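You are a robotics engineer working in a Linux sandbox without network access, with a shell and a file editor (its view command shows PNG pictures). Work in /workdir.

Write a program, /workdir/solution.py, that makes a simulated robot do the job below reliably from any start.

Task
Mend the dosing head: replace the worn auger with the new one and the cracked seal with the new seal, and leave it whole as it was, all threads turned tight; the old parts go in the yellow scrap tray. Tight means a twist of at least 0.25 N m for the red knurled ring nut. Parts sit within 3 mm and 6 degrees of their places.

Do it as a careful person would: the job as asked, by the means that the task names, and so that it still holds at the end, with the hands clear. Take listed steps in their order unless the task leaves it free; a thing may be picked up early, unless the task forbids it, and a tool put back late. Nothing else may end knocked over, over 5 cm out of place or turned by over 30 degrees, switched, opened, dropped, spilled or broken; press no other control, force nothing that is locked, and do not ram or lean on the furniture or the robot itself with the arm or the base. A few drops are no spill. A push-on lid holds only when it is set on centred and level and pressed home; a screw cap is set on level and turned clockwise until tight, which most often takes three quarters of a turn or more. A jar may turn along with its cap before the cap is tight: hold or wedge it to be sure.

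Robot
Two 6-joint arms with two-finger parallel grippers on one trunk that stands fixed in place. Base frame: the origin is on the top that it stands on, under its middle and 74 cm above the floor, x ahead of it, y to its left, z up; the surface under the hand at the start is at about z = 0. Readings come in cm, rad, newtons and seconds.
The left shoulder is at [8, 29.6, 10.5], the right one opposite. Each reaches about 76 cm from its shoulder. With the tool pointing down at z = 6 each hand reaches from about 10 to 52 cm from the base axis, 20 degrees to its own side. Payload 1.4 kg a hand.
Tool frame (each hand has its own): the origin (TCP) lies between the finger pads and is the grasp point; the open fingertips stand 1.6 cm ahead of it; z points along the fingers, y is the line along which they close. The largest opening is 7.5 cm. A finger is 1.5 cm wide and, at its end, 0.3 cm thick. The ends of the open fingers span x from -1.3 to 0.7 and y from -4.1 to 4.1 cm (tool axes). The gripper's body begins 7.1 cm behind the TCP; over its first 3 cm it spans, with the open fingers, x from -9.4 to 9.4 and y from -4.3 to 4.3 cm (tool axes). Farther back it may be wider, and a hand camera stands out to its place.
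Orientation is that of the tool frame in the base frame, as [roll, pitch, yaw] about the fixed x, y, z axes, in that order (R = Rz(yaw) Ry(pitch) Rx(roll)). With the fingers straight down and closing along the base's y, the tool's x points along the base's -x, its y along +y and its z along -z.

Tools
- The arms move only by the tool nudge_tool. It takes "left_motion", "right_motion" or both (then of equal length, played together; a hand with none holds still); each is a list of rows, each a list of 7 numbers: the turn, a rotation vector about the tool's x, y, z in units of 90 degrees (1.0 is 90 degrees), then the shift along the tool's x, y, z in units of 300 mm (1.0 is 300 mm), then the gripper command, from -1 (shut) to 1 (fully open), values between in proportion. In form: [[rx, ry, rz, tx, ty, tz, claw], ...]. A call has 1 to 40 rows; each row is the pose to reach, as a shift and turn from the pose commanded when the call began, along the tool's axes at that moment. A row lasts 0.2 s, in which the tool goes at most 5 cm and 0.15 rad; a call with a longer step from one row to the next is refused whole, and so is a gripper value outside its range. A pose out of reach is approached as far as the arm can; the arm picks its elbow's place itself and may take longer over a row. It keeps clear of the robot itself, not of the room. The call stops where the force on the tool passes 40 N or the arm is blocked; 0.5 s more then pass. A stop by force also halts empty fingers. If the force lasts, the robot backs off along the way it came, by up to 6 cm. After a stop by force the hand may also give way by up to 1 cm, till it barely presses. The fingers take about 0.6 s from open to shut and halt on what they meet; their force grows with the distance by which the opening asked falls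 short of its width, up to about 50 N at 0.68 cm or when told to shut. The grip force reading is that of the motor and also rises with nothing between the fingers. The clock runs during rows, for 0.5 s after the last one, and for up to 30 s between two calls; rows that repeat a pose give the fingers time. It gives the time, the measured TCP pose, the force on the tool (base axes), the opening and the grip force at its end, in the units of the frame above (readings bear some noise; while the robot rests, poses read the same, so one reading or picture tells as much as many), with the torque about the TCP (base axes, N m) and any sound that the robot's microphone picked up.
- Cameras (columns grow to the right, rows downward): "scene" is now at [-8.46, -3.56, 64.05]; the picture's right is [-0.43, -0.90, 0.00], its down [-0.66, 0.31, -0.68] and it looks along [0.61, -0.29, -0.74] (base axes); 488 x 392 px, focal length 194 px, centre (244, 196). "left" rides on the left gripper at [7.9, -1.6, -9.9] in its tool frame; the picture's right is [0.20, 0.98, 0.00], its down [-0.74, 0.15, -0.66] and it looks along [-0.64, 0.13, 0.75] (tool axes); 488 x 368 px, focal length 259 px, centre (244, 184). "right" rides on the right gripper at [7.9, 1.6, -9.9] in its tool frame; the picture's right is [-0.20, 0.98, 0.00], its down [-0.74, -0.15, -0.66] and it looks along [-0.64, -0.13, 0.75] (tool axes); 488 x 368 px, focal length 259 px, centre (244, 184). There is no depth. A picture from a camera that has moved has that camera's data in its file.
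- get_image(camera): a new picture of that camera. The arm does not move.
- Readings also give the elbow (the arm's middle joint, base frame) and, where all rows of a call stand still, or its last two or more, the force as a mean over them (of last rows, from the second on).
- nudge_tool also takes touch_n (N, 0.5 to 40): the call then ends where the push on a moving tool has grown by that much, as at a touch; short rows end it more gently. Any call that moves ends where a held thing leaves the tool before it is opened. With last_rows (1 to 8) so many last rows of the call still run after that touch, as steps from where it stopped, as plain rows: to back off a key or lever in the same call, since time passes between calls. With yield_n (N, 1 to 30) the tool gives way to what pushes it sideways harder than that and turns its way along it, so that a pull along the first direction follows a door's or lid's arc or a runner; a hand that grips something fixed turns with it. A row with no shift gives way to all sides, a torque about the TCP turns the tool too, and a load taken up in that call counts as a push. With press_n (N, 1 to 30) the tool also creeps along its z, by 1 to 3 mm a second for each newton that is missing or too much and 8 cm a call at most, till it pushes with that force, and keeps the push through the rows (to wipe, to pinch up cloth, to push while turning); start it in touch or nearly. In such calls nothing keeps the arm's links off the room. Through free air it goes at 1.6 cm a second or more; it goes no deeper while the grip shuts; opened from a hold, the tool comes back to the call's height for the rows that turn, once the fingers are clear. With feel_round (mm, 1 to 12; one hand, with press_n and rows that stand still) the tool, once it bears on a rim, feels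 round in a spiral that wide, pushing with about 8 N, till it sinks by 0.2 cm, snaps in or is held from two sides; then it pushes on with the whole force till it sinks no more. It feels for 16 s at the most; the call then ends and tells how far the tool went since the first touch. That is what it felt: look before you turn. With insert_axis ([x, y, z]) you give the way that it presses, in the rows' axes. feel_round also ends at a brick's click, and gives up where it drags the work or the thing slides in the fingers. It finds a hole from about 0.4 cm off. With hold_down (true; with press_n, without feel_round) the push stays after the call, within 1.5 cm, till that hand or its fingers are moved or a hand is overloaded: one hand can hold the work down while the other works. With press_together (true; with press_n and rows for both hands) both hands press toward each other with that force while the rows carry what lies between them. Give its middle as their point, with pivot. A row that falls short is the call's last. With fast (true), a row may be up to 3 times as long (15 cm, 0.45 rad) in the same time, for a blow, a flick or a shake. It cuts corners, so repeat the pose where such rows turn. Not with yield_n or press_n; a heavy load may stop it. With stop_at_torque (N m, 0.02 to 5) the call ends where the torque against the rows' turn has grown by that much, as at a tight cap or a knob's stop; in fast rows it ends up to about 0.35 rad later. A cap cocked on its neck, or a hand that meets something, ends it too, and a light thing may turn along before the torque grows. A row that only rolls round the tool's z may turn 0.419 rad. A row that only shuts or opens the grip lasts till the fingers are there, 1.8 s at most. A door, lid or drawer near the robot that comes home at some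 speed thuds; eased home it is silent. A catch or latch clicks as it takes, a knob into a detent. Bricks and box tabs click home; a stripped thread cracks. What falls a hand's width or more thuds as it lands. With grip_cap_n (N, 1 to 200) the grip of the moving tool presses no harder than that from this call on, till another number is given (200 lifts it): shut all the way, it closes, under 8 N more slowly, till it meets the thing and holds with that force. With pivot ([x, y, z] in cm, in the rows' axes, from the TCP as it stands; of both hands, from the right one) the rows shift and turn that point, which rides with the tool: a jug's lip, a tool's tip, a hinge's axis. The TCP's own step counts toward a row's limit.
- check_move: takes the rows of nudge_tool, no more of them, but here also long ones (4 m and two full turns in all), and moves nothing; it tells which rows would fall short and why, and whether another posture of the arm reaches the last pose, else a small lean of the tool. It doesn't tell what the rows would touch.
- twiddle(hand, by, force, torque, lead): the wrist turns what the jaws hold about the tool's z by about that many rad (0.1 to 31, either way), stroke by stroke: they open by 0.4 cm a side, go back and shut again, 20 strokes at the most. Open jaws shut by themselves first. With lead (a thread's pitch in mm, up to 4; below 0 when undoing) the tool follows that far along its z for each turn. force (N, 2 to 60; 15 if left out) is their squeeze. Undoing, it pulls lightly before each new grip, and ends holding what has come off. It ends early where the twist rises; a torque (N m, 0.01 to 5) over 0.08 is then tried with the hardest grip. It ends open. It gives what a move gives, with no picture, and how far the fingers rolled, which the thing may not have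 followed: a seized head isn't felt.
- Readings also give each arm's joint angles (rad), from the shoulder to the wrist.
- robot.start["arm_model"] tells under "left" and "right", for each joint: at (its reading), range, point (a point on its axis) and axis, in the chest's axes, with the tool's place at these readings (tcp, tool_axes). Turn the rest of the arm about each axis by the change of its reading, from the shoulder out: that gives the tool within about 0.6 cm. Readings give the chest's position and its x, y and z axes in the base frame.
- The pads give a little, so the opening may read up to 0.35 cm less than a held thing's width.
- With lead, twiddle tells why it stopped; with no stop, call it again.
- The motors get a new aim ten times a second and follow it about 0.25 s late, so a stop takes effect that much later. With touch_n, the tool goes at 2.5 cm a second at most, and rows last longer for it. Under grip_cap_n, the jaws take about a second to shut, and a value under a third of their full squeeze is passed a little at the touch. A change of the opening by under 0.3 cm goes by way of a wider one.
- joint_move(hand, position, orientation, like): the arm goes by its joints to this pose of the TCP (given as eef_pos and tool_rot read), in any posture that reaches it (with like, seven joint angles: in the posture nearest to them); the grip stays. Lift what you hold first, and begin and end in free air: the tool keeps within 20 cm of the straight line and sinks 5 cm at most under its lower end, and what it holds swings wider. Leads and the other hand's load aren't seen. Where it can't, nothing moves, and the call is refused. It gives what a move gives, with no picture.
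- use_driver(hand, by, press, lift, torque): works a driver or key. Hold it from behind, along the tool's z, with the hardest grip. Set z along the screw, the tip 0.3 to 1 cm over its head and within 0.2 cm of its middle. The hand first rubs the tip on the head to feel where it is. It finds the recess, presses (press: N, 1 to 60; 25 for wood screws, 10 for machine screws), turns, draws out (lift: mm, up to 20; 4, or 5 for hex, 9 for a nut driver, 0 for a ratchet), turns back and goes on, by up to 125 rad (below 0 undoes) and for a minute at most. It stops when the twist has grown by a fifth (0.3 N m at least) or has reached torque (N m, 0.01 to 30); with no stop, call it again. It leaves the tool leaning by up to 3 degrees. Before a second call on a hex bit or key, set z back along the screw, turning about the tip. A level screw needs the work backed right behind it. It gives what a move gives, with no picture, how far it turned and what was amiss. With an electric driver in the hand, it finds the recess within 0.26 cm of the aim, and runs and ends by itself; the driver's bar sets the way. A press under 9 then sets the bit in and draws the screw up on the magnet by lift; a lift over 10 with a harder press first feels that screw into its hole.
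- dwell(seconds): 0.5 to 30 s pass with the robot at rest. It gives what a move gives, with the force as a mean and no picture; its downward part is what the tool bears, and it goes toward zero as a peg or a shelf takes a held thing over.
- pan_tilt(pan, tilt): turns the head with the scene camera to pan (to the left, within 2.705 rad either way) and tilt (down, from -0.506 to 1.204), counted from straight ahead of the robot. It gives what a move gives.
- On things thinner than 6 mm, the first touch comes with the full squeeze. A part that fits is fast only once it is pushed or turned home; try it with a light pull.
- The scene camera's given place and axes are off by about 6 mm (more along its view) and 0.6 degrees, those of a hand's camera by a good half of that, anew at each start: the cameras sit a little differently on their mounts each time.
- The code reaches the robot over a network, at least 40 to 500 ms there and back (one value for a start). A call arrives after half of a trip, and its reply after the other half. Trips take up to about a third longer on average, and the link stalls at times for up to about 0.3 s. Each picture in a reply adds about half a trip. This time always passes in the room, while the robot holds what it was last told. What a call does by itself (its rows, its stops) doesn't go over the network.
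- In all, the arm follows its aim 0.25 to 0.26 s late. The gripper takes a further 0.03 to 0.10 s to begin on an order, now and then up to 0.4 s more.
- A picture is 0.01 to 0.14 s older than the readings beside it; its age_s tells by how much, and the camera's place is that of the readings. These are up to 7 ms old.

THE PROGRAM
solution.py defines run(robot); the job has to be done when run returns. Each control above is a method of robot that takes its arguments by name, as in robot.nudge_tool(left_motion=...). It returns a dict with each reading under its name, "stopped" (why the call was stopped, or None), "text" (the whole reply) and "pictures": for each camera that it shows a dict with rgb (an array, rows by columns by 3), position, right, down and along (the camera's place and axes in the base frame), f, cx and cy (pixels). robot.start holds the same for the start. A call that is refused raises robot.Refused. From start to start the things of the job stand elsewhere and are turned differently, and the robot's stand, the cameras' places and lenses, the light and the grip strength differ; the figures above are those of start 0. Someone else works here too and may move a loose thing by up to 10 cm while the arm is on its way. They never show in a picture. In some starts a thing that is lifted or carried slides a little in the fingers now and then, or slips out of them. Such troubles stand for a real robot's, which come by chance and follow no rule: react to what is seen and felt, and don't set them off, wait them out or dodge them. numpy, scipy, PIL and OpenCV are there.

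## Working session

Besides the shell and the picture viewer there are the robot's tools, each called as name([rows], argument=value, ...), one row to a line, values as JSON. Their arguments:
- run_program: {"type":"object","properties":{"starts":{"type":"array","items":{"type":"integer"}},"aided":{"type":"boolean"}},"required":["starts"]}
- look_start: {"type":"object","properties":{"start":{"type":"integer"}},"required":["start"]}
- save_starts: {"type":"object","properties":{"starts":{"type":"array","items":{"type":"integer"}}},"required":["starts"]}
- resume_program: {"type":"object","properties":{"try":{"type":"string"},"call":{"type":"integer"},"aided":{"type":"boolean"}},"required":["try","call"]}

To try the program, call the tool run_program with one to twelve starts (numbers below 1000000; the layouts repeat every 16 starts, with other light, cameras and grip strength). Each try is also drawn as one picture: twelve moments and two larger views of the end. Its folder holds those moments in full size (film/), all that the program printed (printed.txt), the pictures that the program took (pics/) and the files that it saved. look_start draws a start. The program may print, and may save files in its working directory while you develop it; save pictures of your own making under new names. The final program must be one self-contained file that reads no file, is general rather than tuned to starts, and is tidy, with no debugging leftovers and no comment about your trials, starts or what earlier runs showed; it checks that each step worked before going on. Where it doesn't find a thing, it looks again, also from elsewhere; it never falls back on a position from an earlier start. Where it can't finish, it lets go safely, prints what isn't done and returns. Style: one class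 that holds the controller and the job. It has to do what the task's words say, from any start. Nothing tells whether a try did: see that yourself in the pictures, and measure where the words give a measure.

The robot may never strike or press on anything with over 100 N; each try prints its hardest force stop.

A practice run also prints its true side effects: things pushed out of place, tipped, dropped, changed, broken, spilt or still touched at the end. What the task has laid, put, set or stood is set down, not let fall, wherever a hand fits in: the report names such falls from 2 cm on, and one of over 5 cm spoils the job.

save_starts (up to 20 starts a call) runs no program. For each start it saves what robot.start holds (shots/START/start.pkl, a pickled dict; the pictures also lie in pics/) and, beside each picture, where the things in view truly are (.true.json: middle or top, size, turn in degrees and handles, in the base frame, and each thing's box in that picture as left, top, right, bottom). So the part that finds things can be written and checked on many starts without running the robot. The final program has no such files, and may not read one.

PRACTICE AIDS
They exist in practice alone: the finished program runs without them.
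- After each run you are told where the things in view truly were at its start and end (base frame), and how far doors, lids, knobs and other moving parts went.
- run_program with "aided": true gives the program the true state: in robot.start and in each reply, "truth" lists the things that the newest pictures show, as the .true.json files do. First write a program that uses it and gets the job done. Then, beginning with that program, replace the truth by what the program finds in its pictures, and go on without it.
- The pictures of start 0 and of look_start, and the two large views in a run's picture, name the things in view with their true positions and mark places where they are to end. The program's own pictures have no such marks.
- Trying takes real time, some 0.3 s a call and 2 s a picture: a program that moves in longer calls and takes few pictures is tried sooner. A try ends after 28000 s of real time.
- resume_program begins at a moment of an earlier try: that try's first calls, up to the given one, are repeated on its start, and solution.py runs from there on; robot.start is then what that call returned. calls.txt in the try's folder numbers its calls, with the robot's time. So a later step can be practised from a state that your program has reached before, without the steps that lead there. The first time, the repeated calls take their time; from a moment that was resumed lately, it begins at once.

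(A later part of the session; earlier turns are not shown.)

```bash
cd /workdir; ls runs/037_start44 runs/037_start44/film; sed -n 1,140p runs/037_start44/moves.txt | cut -c1-260
```

```text
runs/037_start44:
calls.txt
dev.txt
film
film.png
moves.txt
pics
printed.txt
solution.py
state_1.pkl
state_3.pkl
view001.pkl
view003.pkl
view005.pkl
view007.pkl
view009.pkl
view011.pkl
view013.pkl
view015.pkl
view019.pkl
view065.pkl
view077.pkl
view099.pkl
view117.pkl
view119.pkl
view130.pkl

runs/037_start44/film:
00_0s.png
01_15s.png
02_33s.png
03_49s.png
04_69s.png
05_87s.png
06_97s.png
07_115s.png
08_137s.png
09_167s.png
10_196s.png
11_228s.png
2 nudge_tool 4s [26.43, -22.95, 16.06] [-3.135, 0.141, -2.794] F [1.71, 0.12, 1.36] T [0.03, 0.01, -0.02] gap 7.49 0.1 
4 nudge_tool 8s [26.71, -16.29, 15.08] [-3.134, 0.115, 2.567] F [-1.2, -1.67, -1.42] T [0.04, -0.02, 0.05] gap 7.49 0.0 
6 nudge_tool 11s [26.79, -19.22, 11.47] [3.119, 0.639, 2.913] F [1.33, 0.86, 1.12] T [0.0, 0.05, -0.03] gap 7.49 0.1 
8 nudge_tool 14s [26.22, -22.59, 11.7] [3.107, 0.233, -2.877] F [-2.09, 0.23, -1.2] T [-0.05, -0.03, -0.06] gap 7.49 0.0 
10 nudge_tool 18s [29.44, -25.65, 11.39] [3.068, 0.662, -2.29] F [1.29, 0.33, 1.32] T [-0.07, 0.08, -0.03] gap 7.49 0.1 
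12 nudge_tool 22s [30.34, -27.8, 14.63] [3.114, 0.143, -2.004] F [-2.11, -0.55, -1.66] T [0.02, -0.02, -0.01] gap 7.49 0.1 
14 nudge_tool 25s [35.33, -28.07, 13.25] [3.114, 0.23, -1.393] F [-2.41, 0.27, -1.82] T [-0.07, 0.01, -0.03] gap 7.49 0.1 
16 nudge_tool 28s [35.35, -28.07, 13.27] [3.114, 0.23, -1.393] F [-2.15, 0.41, -1.4] T [-0.02, 0.01, 0.01] gap 7.49 0.1 
17 nudge_tool 33s [26.71, -22.59, 11.35] [3.138, 0.002, -2.867] F [1.9, -0.18, 1.26] T [-0.01, 0.03, -0.03] gap 7.49 0.1 
18 nudge_tool 35s [33.44, -20.11, 11.35] [3.124, -0.009, -2.874] F [-3.5, -1.1, -1.2] T [0.02, -0.03, 0.02] gap 7.49 0.0 
20 nudge_tool 37s [33.53, -20.33, 7.83] [3.138, -0.005, -2.869] F [0.3, 1.1, 1.1] T [-0.02, 0.05, -0.05] gap 7.49 0.1 
21 nudge_tool 39s [33.31, -20.44, 7.84] [3.133, -0.02, -2.871] F [-0.1, 0.2, 1.6] T [-0.03, 0.04, 0.01] gap 7.49 0.1 
22 nudge_tool 41s [33.25, -20.21, 8.03] [3.131, -0.01, -2.869] F [-0.4, 0.1, 0.6] T [0.0, 0.04, 0.04] gap 7.49 0.1 
23 nudge_tool 42s [33.24, -20.21, 8.03] [3.13, -0.01, -2.869] F [-1.2, -1.2, -1.1] T [-0.01, 0.0, 0.0] gap 7.49 0.0 
24 nudge_tool 43s [33.24, -19.74, 7.94] [-3.114, -0.019, 1.611] F [2.0, 0.5, 0.9] T [0.03, -0.01, 0.05] gap 7.49 0.1 
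25 nudge_tool 44s [33.3, -19.78, 7.93] [-3.114, -0.015, 1.583] F [1.2, 0.6, 0.9] T [0.01, 0.0, -0.02] gap 7.49 0.0 
26 nudge_tool 46s [33.76, -19.73, 7.91] [-3.134, -0.017, 1.586] F [0.89, 1.18, 0.52] T [0.0, -0.18, 0.01] gap 5.69 28.2 
27 nudge_tool 49s [33.62, -20.93, 7.93] [3.124, -0.007, -1.063] F [1.0, -2.0, 1.0] T [0.25, -0.35, -0.11] gap 5.69 28.1 
28 nudge_tool 49s [33.63, -20.95, 7.94] [3.121, -0.007, -1.04] F [1.8, 0.2, 0.6] T [0.02, -0.04, -0.02] gap 5.68 27.4 
29 nudge_tool 51s [33.53, -20.7, 7.84] [3.12, 0.009, -1.042] F [1.81, 0.34, 0.78] T [0.01, -0.02, 0.02] gap 7.52 0.0 
30 nudge_tool 53s [33.34, -20.24, 7.76] [-3.119, -0.01, 1.599] F [1.3, 0.4, 0.7] T [0.0, -0.01, 0.02] gap 7.52 0.0 
31 nudge_tool 54s [33.41, -20.23, 7.69] [-3.118, -0.009, 1.576] F [1.4, 0.6, 1.2] T [0.01, -0.01, -0.05] gap 7.52 0.1 
32 nudge_tool 56s [33.74, -20.28, 7.67] [-3.131, -0.009, 1.578] F [1.09, 1.07, 0.24] T [0.03, -0.22, -0.02] gap 5.67 27.6 
33 nudge_tool 59s [33.43, -20.61, 7.68] [3.131, 0.021, -1.063] F [1.0, -0.1, 0.1] T [0.31, -0.27, -0.03] gap 5.67 27.4 
34 nudge_tool 60s [33.44, -20.62, 7.67] [3.129, 0.019, -1.044] F [0.8, -0.4, 1.4] T [0.18, -0.13, -0.01] gap 5.63 26.7 
35 nudge_tool 61s [33.4, -20.64, 7.65] [3.127, 0.019, -1.043] F [1.68, 0.44, 0.62] T [0.01, -0.03, -0.01] gap 7.45 0.0 
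36 nudge_tool 64s [33.09, -20.3, 7.6] [-3.115, -0.014, 1.608] F [2.4, 0.8, -0.4] T [0.02, -0.04, 0.03] gap 7.45 0.1 
37 nudge_tool 64s [33.18, -20.32, 7.58] [-3.115, -0.012, 1.581] F [2.2, 0.0, 1.7] T [-0.01, 0.01, 0.0] gap 7.45 0.0 
38 nudge_tool 66s [33.71, -20.31, 7.61] [-3.138, -0.014, 1.583] F [2.53, 1.31, 0.85] T [-0.06, -0.04, -0.01] gap 5.68 28.1 
39 nudge_tool 69s [33.36, -20.59, 7.61] [3.133, 0.021, -1.053] F [1.2, -0.9, 1.0] T [0.27, -0.25, -0.07] gap 5.68 26.5 
40 nudge_tool 70s [33.35, -20.6, 7.59] [3.129, 0.021, -1.03] F [0.8, -0.3, -0.1] T [0.2, -0.19, 0.03] gap 5.68 26.1 
41 nudge_tool 71s [33.23, -20.68, 7.56] [3.126, 0.021, -1.033] F [1.66, 0.09, 0.23] T [0.0, -0.06, 0.02] gap 7.5 0.1 
42 nudge_tool 74s [32.99, -20.23, 7.64] [-3.115, -0.021, 1.604] F [1.5, 1.0, 1.0] T [0.0, -0.04, 0.01] gap 7.5 0.1 
43 nudge_tool 74s [32.99, -20.26, 7.63] [-3.11, -0.019, 1.578] F [2.9, 1.0, 2.0] T [-0.06, -0.03, -0.01] gap 7.5 0.3 
44 nudge_tool 76s [33.71, -20.31, 7.72] [3.14, -0.023, 1.58] F [1.99, 1.34, 0.89] T [-0.04, -0.12, -0.06] gap 5.76 27.2 
45 nudge_tool 79s [33.32, -20.6, 7.7] [3.14, 0.023, -1.054] F [2.7, -0.8, 1.5] T [0.15, -0.24, -0.03] gap 5.75 26.4 
46 nudge_tool 80s [33.33, -20.59, 7.7] [3.138, 0.023, -1.035] F [3.1, 0.7, 1.4] T [0.12, -0.04, -0.03] gap 5.72 26.7 
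47 nudge_tool 81s [33.06, -20.75, 7.7] [3.126, 0.023, -1.035] F [1.71, 0.63, 0.64] T [-0.01, -0.02, 0.02] gap 7.5 0.1 
48 nudge_tool 84s [32.92, -20.13, 7.62] [-3.117, -0.026, 1.606] F [2.1, 1.1, 1.3] T [0.11, -0.1, 0.03] gap 7.5 0.0 
49 nudge_tool 85s [33.01, -20.25, 7.6] [-3.113, -0.024, 1.58] F [3.6, 2.5, 1.1] T [-0.01, 0.02, -0.01] gap 7.5 0.1 
50 nudge_tool 87s [33.7, -20.26, 7.67] [3.136, -0.025, 1.58] F [2.35, 1.32, 0.4] T [-0.04, -0.06, 0.04] gap 5.72 27.1 
51 nudge_tool 90s [33.31, -20.61, 7.75] [-3.138, 0.025, -1.052] F [2.2, 1.0, 2.6] T [0.09, -0.06, -0.04] gap 5.71 25.5 
52 nudge_tool 91s [33.31, -20.61, 7.74] [3.141, 0.025, -1.03] F [1.7, -0.5, 0.4] T [0.1, -0.04, -0.02] gap 5.71 28.0 
53 nudge_tool 92s [33.04, -20.75, 7.71] [3.129, 0.026, -1.029] F [1.21, 0.11, 0.51] T [-0.02, -0.03, 0.0] gap 7.5 0.0 
54 nudge_tool 95s [32.92, -20.0, 7.63] [-3.119, -0.04, 1.604] F [2.6, 0.2, 0.3] T [-0.03, -0.01, 0.01] gap 7.5 0.0 
55 nudge_tool 96s [32.92, -20.07, 7.62] [-3.114, -0.037, 1.58] F [2.5, 1.7, 0.8] T [-0.07, 0.0, 0.01] gap 7.5 0.1 
56 nudge_tool 97s [33.69, -20.13, 7.73] [3.136, -0.038, 1.578] F [2.16, 0.93, 1.06] T [-0.06, -0.01, 0.04] gap 5.76 27.0 
57 nudge_tool 101s [33.39, -20.68, 7.77] [-3.136, 0.028, -1.028] F [2.2, -0.9, 1.6] T [0.13, -0.06, -0.06] gap 5.67 27.2 
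58 nudge_tool 102s [33.4, -20.69, 7.78] [-3.136, 0.028, -1.028] F [3.2, -0.4, 1.3] T [0.08, 0.01, -0.06] gap 5.67 26.6 
59 nudge_tool 103s [32.98, -20.74, 7.67] [3.131, 0.037, -1.027] F [2.4, 0.51, 0.49] T [-0.01, -0.03, 0.02] gap 7.49 0.0 
60 nudge_tool 104s [32.3, -20.78, 7.65] [3.107, -0.021, -2.812] F [-2.6, -0.8, 0.1] T [-0.03, -0.06, 0.0] gap 7.49 0.1 
61 nudge_tool 106s [32.11, -20.79, 11.05] [3.107, -0.043, -2.835] F [-0.8, 0.3, -0.6] T [-0.01, 0.0, -0.01] gap 7.49 0.0 
62 nudge_tool 108s [26.53, -22.53, 11.09] [3.126, -0.004, -2.875] F [2.5, -0.1, 0.4] T [0.0, 0.03, 0.02] gap 7.49 0.0 
63 nudge_tool 109s [26.53, -22.52, 11.13] [3.126, 0.0, -2.875] F [2.31, 0.15, 0.64] T [0.01, -0.01, 0.02] gap 5.06 0.1 
64 nudge_tool 113s [33.47, -20.2, 16.55] [3.096, 0.51, -2.875] F [1.82, 0.39, 1.57] T [0.01, 0.06, -0.01] gap 5.06 0.0 
66 nudge_tool 115s [33.33, -20.22, 12.44] [3.096, 0.508, -2.878] F [2.4, 0.3, 0.9] T [0.01, 0.04, 0.09] gap 5.06 0.1 
67 nudge_tool 116s [33.34, -20.19, 12.44] [3.095, 0.508, -2.88] F [1.29, 0.17, 1.4] T [-0.05, 0.01, 0.03] gap 2.68 57.2 
68 nudge_tool 118s [33.21, -20.25, 13.07] [3.095, 0.478, -2.884] F [-0.1, -1.1, -9.3] T [0.05, -0.12, 0.02] gap 2.68 57.2 
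69 nudge_tool 119s [33.25, -20.23, 12.89] [3.096, 0.499, -2.875] F [1.7, 1.7, -0.3] T [0.03, 0.05, 0.03] gap 2.64 57.3 
70 nudge_tool 121s [33.41, -20.18, 12.97] [3.096, 0.509, -2.874] F [1.42, -0.14, 0.57] T [-0.02, 0.06, -0.02] gap 4.07 0.0 
71 nudge_tool 122s [33.76, -20.1, 16.27] [3.1, 0.525, -2.873] F [-1.6, -1.1, -1.8] T [0.05, -0.05, 0.0] gap 4.07 0.0 
72 nudge_tool 123s [33.74, -20.09, 16.28] [3.1, 0.525, -2.873] F [-1.12, -0.9, -1.54] T [-0.01, 0.0, 0.01] gap 5.46 0.0 
73 nudge_tool 125s [33.69, -20.11, 19.21] [3.1, 0.525, -2.873] F [-2.3, -0.4, -2.1] T [0.03, -0.03, 0.01] gap 5.46 0.0 
74 nudge_tool 126s [33.7, -20.1, 19.25] [3.1, 0.525, -2.873] F [-1.54, -1.2, -2.11] T [0.02, -0.03, 0.0] gap 7.43 0.0 
75 nudge_tool 129s [26.51, -22.43, 11.4] [3.119, -0.007, -2.876] F [1.7, 0.81, 0.84] T [-0.01, 0.02, 0.03] gap 7.43 0.1 
76 nudge_tool 131s [33.16, -20.09, 11.36] [3.126, -0.017, -2.863] F [-3.0, -0.6, -1.1] T [0.01, 0.01, -0.02] gap 7.43 0.1 
78 nudge_tool 134s [33.56, -20.18, 7.82] [3.131, -0.009, -2.871] F [0.5, 0.1, 1.2] T [0.01, 0.04, 0.03] gap 7.43 0.1 
79 nudge_tool 136s [33.24, -20.33, 7.61] [3.131, -0.017, -2.873] F [0.6, -0.8, 0.1] T [0.01, 0.02, 0.0] gap 7.43 0.0 
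80 nudge_tool 137s [33.13, -20.18, 7.9] [3.129, -0.017, -2.866] F [0.8, 0.2, 0.5] T [-0.01, 0.05, 0.01] gap 7.43 0.0 
81 nudge_tool 138s [33.11, -20.21, 7.9] [3.128, -0.019, -2.868] F [0.1, -0.9, -0.9] T [0.05, -0.04, 0.02] gap 7.43 0.1 
82 nudge_tool 140s [33.29, -19.79, 7.9] [-3.117, -0.023, 1.613] F [2.2, 0.6, 0.3] T [-0.01, 0.03, 0.01] gap 7.43 0.1 
83 nudge_tool 141s [33.3, -19.83, 7.82] [-3.114, -0.019, 1.588] F [2.1, 1.3, 0.4] T [0.02, 0.01, -0.06] gap 7.43 0.0 
84 nudge_tool 142s [33.74, -19.8, 7.8] [-3.133, -0.021, 1.592] F [2.5, 1.45, 0.38] T [-0.08, 0.11, 0.04] gap 5.76 28.0 
85 nudge_tool 145s [33.57, -20.86, 7.73] [3.124, -0.002, -1.045] F [2.8, -0.9, -0.7] T [-0.04, -0.02, 0.0] gap 5.76 27.9 
86 nudge_tool 146s [33.61, -20.89, 7.73] [3.121, -0.002, -1.023] F [2.5, -0.5, 1.1] T [0.05, 0.0, 0.01] gap 5.76 27.6 
87 nudge_tool 147s [33.47, -20.65, 7.65] [3.121, 0.014, -1.027] F [1.73, 0.41, 0.49] T [-0.03, -0.03, 0.01] gap 7.5 0.1 
88 nudge_tool 150s [33.25, -20.4, 7.67] [-3.114, -0.005, 1.605] F [0.9, 0.8, 0.0] T [0.01, -0.02, 0.02] gap 7.5 0.2 
89 nudge_tool 151s [33.34, -20.41, 7.62] [-3.112, -0.005, 1.581] F [1.2, 0.5, 0.1] T [0.0, -0.04, -0.01] gap 7.5 0.1 
90 nudge_tool 152s [33.75, -20.35, 7.64] [-3.131, -0.007, 1.583] F [2.22, 1.05, 0.48] T [-0.08, 0.06, 0.04] gap 5.73 27.1 
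91 nudge_tool 154s [36.07, -19.2, 7.76] [3.122, 0.126, -2.793] F [1.1, 0.5, -1.2] T [0.07, 0.15, -0.04] gap 3.56 0.1 stopped in row 7 (right hand): the held thing left the tool; the commanded pose is now the measured one
92 nudge_tool 156s [35.77, -19.63, 7.8] [3.129, 0.103, -3.023] F [0.33, 0.03, 0.01] T [0.01, -0.03, 0.04] gap 7.46 0.0 
93 nudge_tool 157s [35.66, -19.19, 7.81] [3.119, 0.093, 3.067] F [-0.3, 0.2, -0.5] T [0.05, 0.0, 0.02] gap 7.46 0.0 
94 nudge_tool 158s [35.68, -19.22, 7.81] [3.117, 0.093, 3.052] F [0.14, 0.43, -0.09] T [0.03, -0.04, 0.08] gap 7.46 0.0 
95 nudge_tool 160s [35.11, -19.38, 10.62] [-3.138, 0.061, 2.843] F [0.0, 0.6, -0.9] T [-0.02, 0.0, 0.01] gap 7.46 0.0 
96 nudge_tool 161s [35.26, -19.06, 10.68] [-3.14, 0.054, 2.663] F [-0.4, 0.7, -1.3] T [0.06, -0.02, 0.0] gap 7.46 0.0 
97 nudge_tool 162s [35.08, -19.42, 10.69] [-3.12, 0.054, 2.637] F [-0.19, 0.15, -0.93] T [0.03, -0.01, 0.04] gap 5.01 0.4 
98 nudge_tool 167s [32.92, -19.4, 16.41] [3.091, 0.473, -3.114] F [1.66, 0.32, 1.36] T [0.03, 0.08, -0.03] gap 5.02 0.1 
100 nudge_tool 169s [32.7, -19.67, 12.61] [3.093, 0.475, -3.116] F [1.5, 0.5, 0.3] T [0.01, 0.07, 0.0] gap 5.02 0.1 
101 nudge_tool 171s [32.84, -20.05, 12.54] [3.102, 0.475, -3.126] F [0.7, -1.2, 1.4] T [0.01, 0.02, 0.05] gap 5.02 0.0 
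102 nudge_tool 173s [32.85, -19.95, 12.49] [3.101, 0.473, -3.122] F [-0.1, -0.4, 1.1] T [0.01, 0.03, 0.05] gap 5.02 0.0 
103 nudge_tool 175s [32.82, -19.93, 12.31] [3.105, 0.468, -3.123] F [0.7, -1.2, 1.0] T [0.01, 0.08, 0.03] gap 5.02 0.0 
104 nudge_tool 176s [32.27, -19.68, 12.06] [3.103, 0.45, 2.969] F [-2.4, -2.1, -0.5] T [0.01, -0.03, 0.0] gap 5.02 0.0 
105 nudge_tool 177s [32.19, -19.81, 12.1] [3.108, 0.445, 2.932] F [-1.26, -1.45, -0.52] T [0.07, -0.01, 0.03] gap 2.68 57.2 
106 nudge_tool 179s [32.13, -19.42, 12.77] [-3.138, 0.393, 2.696] F [0.9, -2.3, -10.8] T [0.2, -0.08, -0.01] gap 2.65 56.6 
107 nudge_tool 181s [32.0, -19.41, 12.23] [3.115, 0.417, 2.678] F [1.7, 1.3, 1.7] T [0.03, 0.07, -0.04] gap 2.61 56.9 
108 nudge_tool 182s [32.13, -19.11, 12.23] [3.113, 0.409, 2.478] F [-0.5, -3.0, -1.4] T [0.05, 0.05, 0.08] gap 2.61 56.4 
109 nudge_tool 183s [31.56, -19.23, 12.15] [3.128, 0.398, 2.449] F [-1.23, -1.52, -1.53] T [0.0, 0.01, 0.01] gap 4.05 0.0 
110 nudge_tool 185s [31.2, -18.72, 15.22] [-3.115, 0.365, 2.234] F [-1.4, -1.2, -0.5] T [0.01, -0.04, 0.04] gap 4.05 0.1 
111 nudge_tool 186s [31.21, -18.47, 15.11] [-3.096, 0.361, 2.037] F [-1.0, -1.1, -1.3] T [0.02, -0.03, 0.04] gap 4.05 0.0 
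112 nudge_tool 187s [31.03, -18.42, 15.17] [-3.094, 0.358, 2.004] F [-1.44, -1.54, -1.79] T [-0.02, -0.01, 0.03] gap 5.4 0.0 
113 nudge_tool 188s [31.12, -18.41, 15.19] [-3.108, 0.36, 1.95] F [-1.4, -1.9, -1.6] T [-0.01, -0.02, 0.01] gap 5.4 0.1  right hand out of reach, approached as far as the arm can:row 1 (row 1: joint 4 at its end (1 is at the shoulder); short by 0.5 cm and 0.07
114 nudge_tool 188s [31.18, -18.3, 14.65] [-3.089, 0.358, 1.946] F [-1.0, 0.1, -0.8] T [-0.02, 0.0, 0.02] gap 5.4 0.1  right hand out of reach, approached as far as the arm can:row 1 (row 1: joint 4 at its end (1 is at the shoulder); short by 0.6 cm and 0.052 
115 nudge_tool 190s [31.16, -18.3, 14.58] [-3.086, 0.358, 1.944] F [-0.99, -0.95, -0.49] T [0.02, -0.02, 0.03] gap 5.01 0.1 
116 nudge_tool 196s [26.37, -20.94, 12.2] [3.061, 0.637, -2.897] F [0.77, 0.81, 1.21] T [-0.03, 0.04, -0.03] gap 5.01 0.2 
118 nudge_tool 200s [33.44, -19.95, 13.49] [3.077, 0.454, -2.927] F [1.55, 1.06, 1.29] T [-0.05, 0.04, -0.04] gap 5.01 0.1 
120 nudge_tool 202s [33.4, -20.2, 10.68] [3.096, 0.505, -2.876] F [-0.1, -0.1, 1.5] T [-0.02, 0.06, -0.06] gap 5.01 0.1 
121 nudge_tool 203s [33.42, -20.22, 10.67] [3.094, 0.506, -2.876] F [-0.39, 0.07, 2.94] T [0.01, 0.08, -0.03] gap 2.61 56.6 
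122 nudge_tool 205s [33.28, -20.28, 11.33] [3.096, 0.49, -2.878] F [0.3, 0.5, -12.1] T [0.12, -0.32, -0.04] gap 2.61 56.6 
123 nudge_tool 206s [33.28, -20.28, 11.3] [3.094, 0.496, -2.876] F [2.2, 1.7, -1.8] T [0.0, 0.01, -0.05] gap 2.61 56.7 
124 nudge_tool 208s [33.41, -20.23, 11.71] [3.095, 0.515, -2.876] F [1.66, 0.86, 0.24] T [0.01, 0.07, -0.04] gap 4.01 0.0 
125 nudge_tool 209s [33.56, -20.17, 14.81] [3.093, 0.524, -2.877] F [-0.9, 0.6, -2.2] T [-0.02, -0.08, -0.04] gap 4.01 0.1 
126 nudge_tool 210s [33.53, -20.12, 14.82] [3.094, 0.524, -2.873] F [-1.21, -0.44, -1.72] T [0.05, -0.05, -0.05] gap 5.41 0.0 
127 nudge_tool 212s [33.52, -20.09, 18.05] [3.093, 0.536, -2.873] F [-1.7, -1.2, -2.7] T [0.03, -0.05, -0.01] gap 5.41 0.0 
128 nudge_tool 213s [33.54, -20.2, 18.13] [3.093, 0.534, -2.876] F [-1.93, -0.23, -2.22] T [0.0, -0.09, -0.02] gap 5.01 0.1 
129 nudge_tool 214s [33.54, -20.17, 16.56] [3.1, 0.512, -2.88] F [1.52, 0.09, 1.58] T [-0.01, 0.03, 0.05] gap 5.01 0.0 
131 nudge_tool 217s [33.42, -20.26, 12.52] [3.096, 0.508, -2.881] F [1.3, 1.5, 1.1] T [-0.03, 0.03, -0.05] gap 5.01 0.0 
132 nudge_tool 218s [33.43, -20.26, 12.52] [3.096, 0.508, -2.881] F [1.23, 0.64, 1.67] T [-0.05, 0.08, -0.04] gap 2.61 56.8 
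133 nudge_tool 220s [33.35, -20.27, 13.12] [3.096, 0.475, -2.88] F [-0.9, 0.5, -10.6] T [0.1, -0.26, -0.05] gap 2.61 56.9 
134 nudge_tool 222s [33.35, -20.38, 12.99] [3.103, 0.499, -2.882] F [2.1, 1.7, -0.9] T [0.02, 0.07, 0.01] gap 2.61 56.5 
135 nudge_tool 223s [33.53, -20.39, 13.11] [3.107, 0.508, -2.881] F [1.15, 0.43, 0.47] T [-0.01, 0.03, -0.02] gap 4.03 0.0 
136 nudge_tool 224s [33.72, -20.35, 16.29] [3.107, 0.517, -2.88] F [-0.6, -0.3, -1.9] T [0.04, -0.03, 0.0] gap 4.03 0.0 
137 nudge_tool 228s [26.89, -41.52, 21.49] [3.097, 0.332, 2.551] F [-1.33, 1.59, -2.09] T [-0.04, -0.02, -0.05] gap 4.03 0.0 
```

```bash
cd /workdir; for r in 037_start26 037_start48 037_start45 036_start41 036_start40 036_start42 036_start49; do echo == $r; grep -n "gap 2.6" runs/$r/moves.txt | head -8 | cut -c1-200; done; cat dev/dv.py
```

```text
== 037_start26
56:66 nudge_tool 138s [33.53, -20.05, 12.73] [3.122, 0.539, -2.866] F [1.68, 0.01, 1.28] T [0.0, 0.04, -0.01] gap 2.64 53.9 
57:67 nudge_tool 140s [33.38, -20.12, 14.25] [3.124, 0.529, -2.864] F [-0.5, -0.8, -5.1] T [0.07, -0.1, -0.03] gap 2.64 54.2 
58:68 nudge_tool 143s [33.25, -20.18, 22.25] [3.131, 0.509, -2.861] F [-1.4, -0.7, -4.7] T [0.03, -0.03, 0.01] gap 2.64 53.6 
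59:70 nudge_tool 149s [29.39, -35.58, 10.07] [3.093, 0.534, 2.805] F [1.43, -0.85, -1.22] T [-0.01, 0.06, 0.03] gap 2.64 53.8 
60:71 nudge_tool 151s [29.46, -35.72, 6.7] [3.098, 0.532, 2.805] F [-1.0, 0.6, 0.1] T [0.06, 0.03, 0.03] gap 2.64 54.1 
61:72 nudge_tool 153s [29.42, -35.96, 5.93] [3.117, 0.543, 2.822] F [-0.5, 1.6, 4.2] T [0.02, 0.13, -0.03] gap 2.64 54.1 
62:73 nudge_tool 154s [29.44, -35.97, 5.92] [3.117, 0.543, 2.822] F [-1.6, 1.8, 5.5] T [0.01, 0.21, -0.06] gap 2.64 54.0 
63:74 nudge_tool 156s [29.48, -35.96, 5.9] [3.117, 0.546, 2.822] F [-2.9, 0.9, 8.2] T [0.0, 0.28, -0.07] gap 2.64 53.5 
== 037_start48
57:67 nudge_tool 123s [40.54, -27.17, 12.79] [-3.128, 0.543, -3.035] F [2.19, 0.14, 1.33] T [0.02, 0.01, 0.03] gap 2.67 49.7 
58:68 nudge_tool 125s [40.38, -27.15, 14.23] [-3.128, 0.534, -3.035] F [0.5, -0.4, -6.3] T [0.07, -0.1, 0.02] gap 2.67 49.7 
59:69 nudge_tool 128s [40.01, -27.22, 22.54] [-3.128, 0.513, -3.035] F [-2.2, -0.8, -4.7] T [-0.01, -0.03, 0.01] gap 2.67 49.5 
60:71 nudge_tool 132s [35.91, -42.43, 9.74] [-3.131, 0.536, 2.772] F [2.08, -0.97, -1.92] T [0.01, 0.06, 0.04] gap 2.67 49.8 
61:72 nudge_tool 135s [36.11, -42.21, 7.24] [-3.128, 0.562, 2.782] F [-1.1, -0.5, -0.3] T [-0.02, 0.08, 0.02] gap 2.67 50.2 
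62:73 nudge_tool 136s [35.86, -42.3, 6.1] [-3.128, 0.555, 2.777] F [-0.4, -0.4, 1.0] T [-0.02, 0.03, 0.04] gap 2.67 49.9 
63:74 nudge_tool 138s [35.84, -42.32, 6.03] [-3.128, 0.555, 2.777] F [0.3, 0.8, 4.5] T [0.03, 0.21, -0.03] gap 2.67 50.1 
64:75 nudge_tool 139s [35.93, -42.34, 6.0] [-3.128, 0.56, 2.777] F [-1.2, 1.2, 7.5] T [-0.04, 0.26, -0.07] gap 2.67 49.0 
== 037_start45
57:67 nudge_tool 113s [33.55, -19.95, 12.8] [3.068, 0.548, -2.918] F [1.64, 0.94, 1.49] T [-0.01, 0.02, 0.0] gap 2.67 55.2 
58:68 nudge_tool 115s [33.54, -20.05, 13.37] [3.07, 0.52, -2.918] F [0.6, 1.4, -10.8] T [-0.07, -0.16, -0.06] gap 2.64 55.2 
59:69 nudge_tool 116s [33.41, -20.0, 13.31] [3.068, 0.541, -2.918] F [2.6, 0.4, -1.1] T [0.0, 0.04, 0.01] gap 2.64 54.8 
90:102 nudge_tool 171s [33.47, -19.99, 12.97] [3.07, 0.541, -2.923] F [-0.29, 0.04, 1.81] T [-0.09, 0.07, -0.01] gap 2.63 55.0 
91:103 nudge_tool 173s [33.38, -20.01, 14.29] [3.074, 0.526, -2.922] F [-1.1, -0.6, -5.1] T [0.07, -0.09, 0.03] gap 2.63 54.5 
92:104 nudge_tool 175s [33.13, -19.97, 22.37] [3.063, 0.505, -2.923] F [-1.8, 0.7, -4.6] T [-0.01, -0.08, 0.02] gap 2.63 54.9 
93:106 nudge_tool 181s [25.65, -44.45, 9.91] [3.032, 0.519, 2.306] F [1.03, -1.31, -1.66] T [0.02, 0.01, 0.02] gap 2.63 54.9 
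94:107 nudge_tool 183s [25.57, -44.75, 7.12] [3.052, 0.546, 2.323] F [0.2, 0.2, -0.1] T [0.14, 0.05, 0.0] gap 2.63 54.3 
== 036_start41
56:66 nudge_tool 116s [33.54, -20.68, 12.2] [3.115, 0.491, -2.898] F [1.58, 1.09, 1.73] T [-0.06, 0.07, -0.05] gap 2.67 53.7 
57:67 nudge_tool 118s [33.42, -20.69, 12.84] [3.115, 0.473, -2.895] F [0.6, 1.5, -12.2] T [-0.08, -0.14, -0.07] gap 2.67 54.0 
58:68 nudge_tool 120s [33.46, -20.71, 12.79] [3.115, 0.478, -2.899] F [2.4, 1.8, 0.1] T [-0.01, 0.04, 0.05] gap 2.67 54.2 
88:101 nudge_tool 173s [33.42, -20.4, 12.17] [3.133, 0.485, -2.906] F [-0.23, -0.9, 2.38] T [0.04, 0.11, 0.06] gap 2.68 54.5 
89:102 nudge_tool 175s [33.26, -20.52, 13.62] [3.135, 0.471, -2.908] F [-1.2, -1.0, -4.4] T [0.04, -0.08, 0.01] gap 2.68 53.7 
90:103 nudge_tool 178s [33.17, -20.51, 21.71] [3.136, 0.456, -2.904] F [-2.1, -1.7, -5.1] T [0.01, -0.01, 0.0] gap 2.68 53.9 
91:105 nudge_tool 183s [28.41, -35.62, 9.21] [3.096, 0.48, 2.784] F [1.23, -0.71, -1.35] T [-0.02, 0.07, 0.01] gap 2.68 54.1 
92:106 nudge_tool 185s [28.59, -35.33, 6.3] [3.107, 0.499, 2.803] F [-0.2, 0.3, 0.0] T [0.01, 0.02, 0.03] gap 2.68 53.8 
== 036_start40
57:67 nudge_tool 119s [33.59, -20.36, 12.31] [-3.1, 0.51, -2.794] F [0.18, -0.4, 2.36] T [-0.07, 0.07, 0.0] gap 2.64 50.3 
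58:68 nudge_tool 121s [33.52, -20.35, 13.63] [-3.098, 0.491, -2.796] F [-1.4, -2.0, -4.7] T [0.04, -0.09, 0.03] gap 2.64 49.8 
59:69 nudge_tool 124s [33.37, -20.41, 21.64] [-3.105, 0.473, -2.796] F [-2.2, -1.0, -5.8] T [-0.04, -0.02, 0.0] gap 2.64 49.6 
60:71 nudge_tool 129s [28.67, -36.19, 9.54] [-3.13, 0.501, 2.883] F [1.44, -1.3, -1.34] T [-0.02, 0.03, -0.01] gap 2.64 50.3 
61:72 nudge_tool 132s [28.77, -35.89, 6.22] [-3.119, 0.508, 2.873] F [0.4, -0.6, -0.9] T [0.06, 0.04, 0.02] gap 2.64 50.3 
62:73 nudge_tool 133s [28.71, -36.17, 5.72] [-3.112, 0.504, 2.869] F [0.5, -0.8, -0.6] T [0.01, 0.02, 0.0] gap 2.64 49.8 
63:74 nudge_tool 134s [28.78, -36.12, 5.63] [-3.119, 0.509, 2.876] F [1.1, 0.6, 0.4] T [-0.03, 0.04, -0.07] gap 2.64 49.9 
64:75 nudge_tool 136s [28.73, -36.17, 5.62] [-3.114, 0.517, 2.876] F [0.2, 1.8, 2.6] T [-0.01, 0.16, -0.08] gap 2.64 49.9 
== 036_start42
55:65 nudge_tool 118s [33.64, -20.11, 12.65] [3.123, 0.543, -2.86] F [1.49, 0.18, 0.58] T [-0.02, 0.01, 0.0] gap 2.62 53.8 
56:66 nudge_tool 120s [33.57, -20.16, 14.23] [3.123, 0.529, -2.861] F [-0.9, -0.8, -4.3] T [0.04, -0.05, -0.01] gap 2.62 54.0 
57:67 nudge_tool 123s [33.31, -20.25, 21.95] [3.124, 0.508, -2.859] F [-1.8, -0.8, -5.3] T [0.04, -0.01, 0.03] gap 2.62 53.9 
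58:69 nudge_tool 128s [29.6, -36.06, 9.87] [3.103, 0.53, 2.789] F [1.13, -1.33, -1.44] T [0.0, 0.05, 0.01] gap 2.62 54.4 
59:70 nudge_tool 130s [29.76, -35.83, 6.96] [3.109, 0.548, 2.815] F [-0.6, -1.0, -0.4] T [0.02, 0.05, -0.02] gap 2.62 53.7 
60:71 nudge_tool 132s [29.65, -35.95, 5.99] [3.117, 0.545, 2.827] F [-0.7, 0.6, 0.0] T [0.03, -0.01, 0.01] gap 2.62 53.7 
61:72 nudge_tool 133s [29.66, -35.97, 5.96] [3.117, 0.555, 2.828] F [0.7, -0.1, -0.2] T [0.04, 0.04, -0.02] gap 2.62 54.4 
62:73 nudge_tool 134s [29.72, -35.94, 5.86] [3.117, 0.555, 2.829] F [-0.9, 2.3, 4.8] T [-0.03, 0.18, -0.08] gap 2.64 54.4 
== 036_start49
56:66 nudge_tool 121s [33.34, -19.54, 13.65] [3.126, 0.597, -2.796] F [1.7, 1.3, 1.34] T [-0.06, 0.01, -0.09] gap 2.65 52.0 
57:67 nudge_tool 123s [33.27, -19.61, 14.9] [3.126, 0.583, -2.796] F [-0.5, -0.7, -5.1] T [0.05, -0.16, -0.02] gap 2.65 51.4 
58:68 nudge_tool 126s [32.98, -19.68, 23.13] [3.126, 0.569, -2.794] F [-2.0, -0.8, -4.8] T [-0.01, -0.06, -0.02] gap 2.65 52.2 
59:70 nudge_tool 131s [30.91, -35.9, 10.95] [3.089, 0.588, 2.847] F [1.59, -1.19, -1.56] T [-0.03, 0.01, 0.04] gap 2.65 51.9 
60:71 nudge_tool 133s [30.97, -35.74, 7.67] [3.1, 0.602, 2.862] F [-0.6, 0.1, 0.7] T [0.04, 0.01, -0.02] gap 2.65 52.0 
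61:72 nudge_tool 135s [30.99, -36.14, 7.11] [3.118, 0.602, 2.866] F [-0.4, 1.6, 0.1] T [0.02, 0.04, -0.02] gap 2.65 52.3 
62:73 nudge_tool 136s [31.02, -36.22, 7.04] [3.121, 0.608, 2.873] F [1.2, 1.2, 0.0] T [0.06, 0.02, 0.0] gap 2.65 52.3 
63:74 nudge_tool 137s [31.02, -36.22, 6.88] [3.122, 0.608, 2.873] F [-2.2, 2.1, 5.2] T [0.05, 0.29, -0.03] gap 2.65 52.3 
"""Development harness: logging, truth and checkpoints around the real class."""
import pickle, sys, time, glob, os
from job import *
import job
np.set_printoptions(precision=2, suppress=True, linewidth=250)
class Spy:
    def __init__(s, robot):
        s._r=robot; s.start=robot.start; s.n=0; s.truth={}; s.Refused=robot.Refused; s.last=None; s.t=0; s.log=open('moves.txt','w')
    def __getattr__(s, name):
        f=getattr(s._r,name)
        def call(**kw):
            r=f(**kw); s.n+=1; s.t=r.get('time_s',s.t)
            if name=='get_image': s.truth={t['name']:t for t in r.get('truth',[]) if 'centre' in t}; s.last=r
            else: print(s.n,name,'%.0fs'%s.t,r.get('right_eef_pos'),r.get('right_tool_rot'),'F',r.get('right_mean force',r.get('right_wrist_force')),'T',r.get('right_torque'),'gap',r.get('right_finger_gap'),r.get('right_finger_force'),r.get('stopped') or '',*[f'{k}:{v}' for k,v in r.items() if 'sound' in k or 'reach' in k],file=s.log,flush=True)
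            return r
        return call
def fmt(x):
    if isinstance(x,np.ndarray) and x.shape==(4,4): return "<%.2f %.2f %.2f|z %.2f %.2f %.2f|x@%.0f>"%(*x[:3,3],*x[:3,2],np.degrees(bearing(x[:3,0])))
    if isinstance(x,SimpleNamespace): return '{'+' '.join(f'{k}={fmt(v)}' for k,v in vars(x).items() if k in('pose','points','share','name','score'))+'}'
    if isinstance(x,(float,np.floating)): return f'{x:.2f}'
    if isinstance(x,(tuple,list)): return '('+', '.join(fmt(v) for v in x[:6])+')'
    return str(x)[:90]
class Dev(Mender):
    TRACE=()
    def __init__(s, robot, state=None):
        s.f=open('dev.txt','w'); spy=Spy(robot)
        if state:
            s.__dict__.update(pickle.load(open(state,'rb'))); spy.n=s.calls; s.robot=spy
        else: super().__init__(spy)
        for name in s.TRACE: s.trace(name)
    def trace(s,name):
        f=getattr(s,name)
        def g(*a,**k):
            r=f(*a,**k); s.say(name,*[getattr(x,'name',None) or fmt(x) for x in a if not hasattr(x,'rgb') and not isinstance(x,list)],'->',fmt(r)); return r
        setattr(s,name,g)
    def say(s,*a): print(s.robot.n,f'{s.robot.t:.0f}s',*a,file=s.f,flush=True)
    def state(s,views=12):
        d={k:v for k,v in s.__dict__.items() if k not in('robot','f') and not callable(v)}; d['calls']=s.robot.n; d['views']=s.views[-views:] if views else []; return d
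    def save(s,tag):
        pickle.dump(s.state(),open(f'state_{tag}.pkl','wb')); s.say('SAVED',tag)
    def look(s,camera='right'):
        v=super().look(camera); v.n=s.robot.n; v.truth=s.robot.truth
        d=s.state(0); d['view']=SimpleNamespace(**{k:x for k,x in vars(v).items() if k not in('masks','rgb','open','ground','bare')},rgb=np.uint8(v.rgb)); d['camera']=camera
        pickle.dump(d,open(f'view{s.robot.n:03d}.pkl','wb')); return v
    def play(s,aims,**o):
        r=super().play(aims,**o)
        if not r: s.say('STOP',s.pose[:3,3],s.force,(s.reply['stopped'] or 'out of reach')[:110])
        for k,v in s.reply.items():
            if 'sound' in k or 'heard' in k: s.say('SOUND',k,v)
        return r
    def where(s,*a): s.say(*a,fmt(s.pose),'F',s.force,'T',s.reply['right_torque'],'gap',s.gap)
    def true(s,*names):
        for k,t in s.robot.truth.items():
            if any(n in k for n in names): s.say('    T',k,t['centre'],t['yaw'],t['tilt'])
def loadview(path):
    d=pickle.load(open(path,'rb')); m=Mender.__new__(Mender); m.__dict__.update(d); v=d['view']; v.rgb=np.float32(v.rgb)
    v.camera=d['camera']; m.classify(v)
    m.views=[v]
    return m,v
def draw(v,items,sc=3,crop=None):
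    im=cv2.resize(np.uint8(255*(v.rgb[...,::-1]/255)**0.75),None,fx=sc,fy=sc,interpolation=cv2.INTER_CUBIC)
    for bodies,pose,col in items:
        P,_=outline(v,bodies,pose,1.5)
        for u,w in project(v,put(pose,P)):
            if abs(u)<2000 and abs(w)<2000: cv2.circle(im,(int(u*sc),int(w*sc)),0 if sc<4 else 1,col,-1)
    if crop is not None:
        u,w=(project(v,crop[0])*sc).astype(int); h=int(crop[1]*sc); im=cv2.copyMakeBorder(im,h*3,h*3,h*3,h*3,0)[max(0,w+2*h):max(0,w+2*h)+2*h,max(0,u+2*h):max(0,u+2*h)+2*h]
        if im.shape[:2]!=(2*h,2*h): im=np.zeros((2*h,2*h,3),np.uint8)
    im=im[::-1,::-1].copy() if v.camera=='right' else im
    cv2.putText(im,str(getattr(v,'n','')),(4,16),0,0.55,(0,255,255),1); return im
def sheet(ims,cols,name='z'):
    ims=list(ims)
    while len(ims)%cols: ims.append(ims[0]*0)
    cv2.imwrite(f'/workdir/pics/{name}.png',np.vstack([np.hstack(ims[i:i+cols]) for i in range(0,len(ims),cols)]))
```

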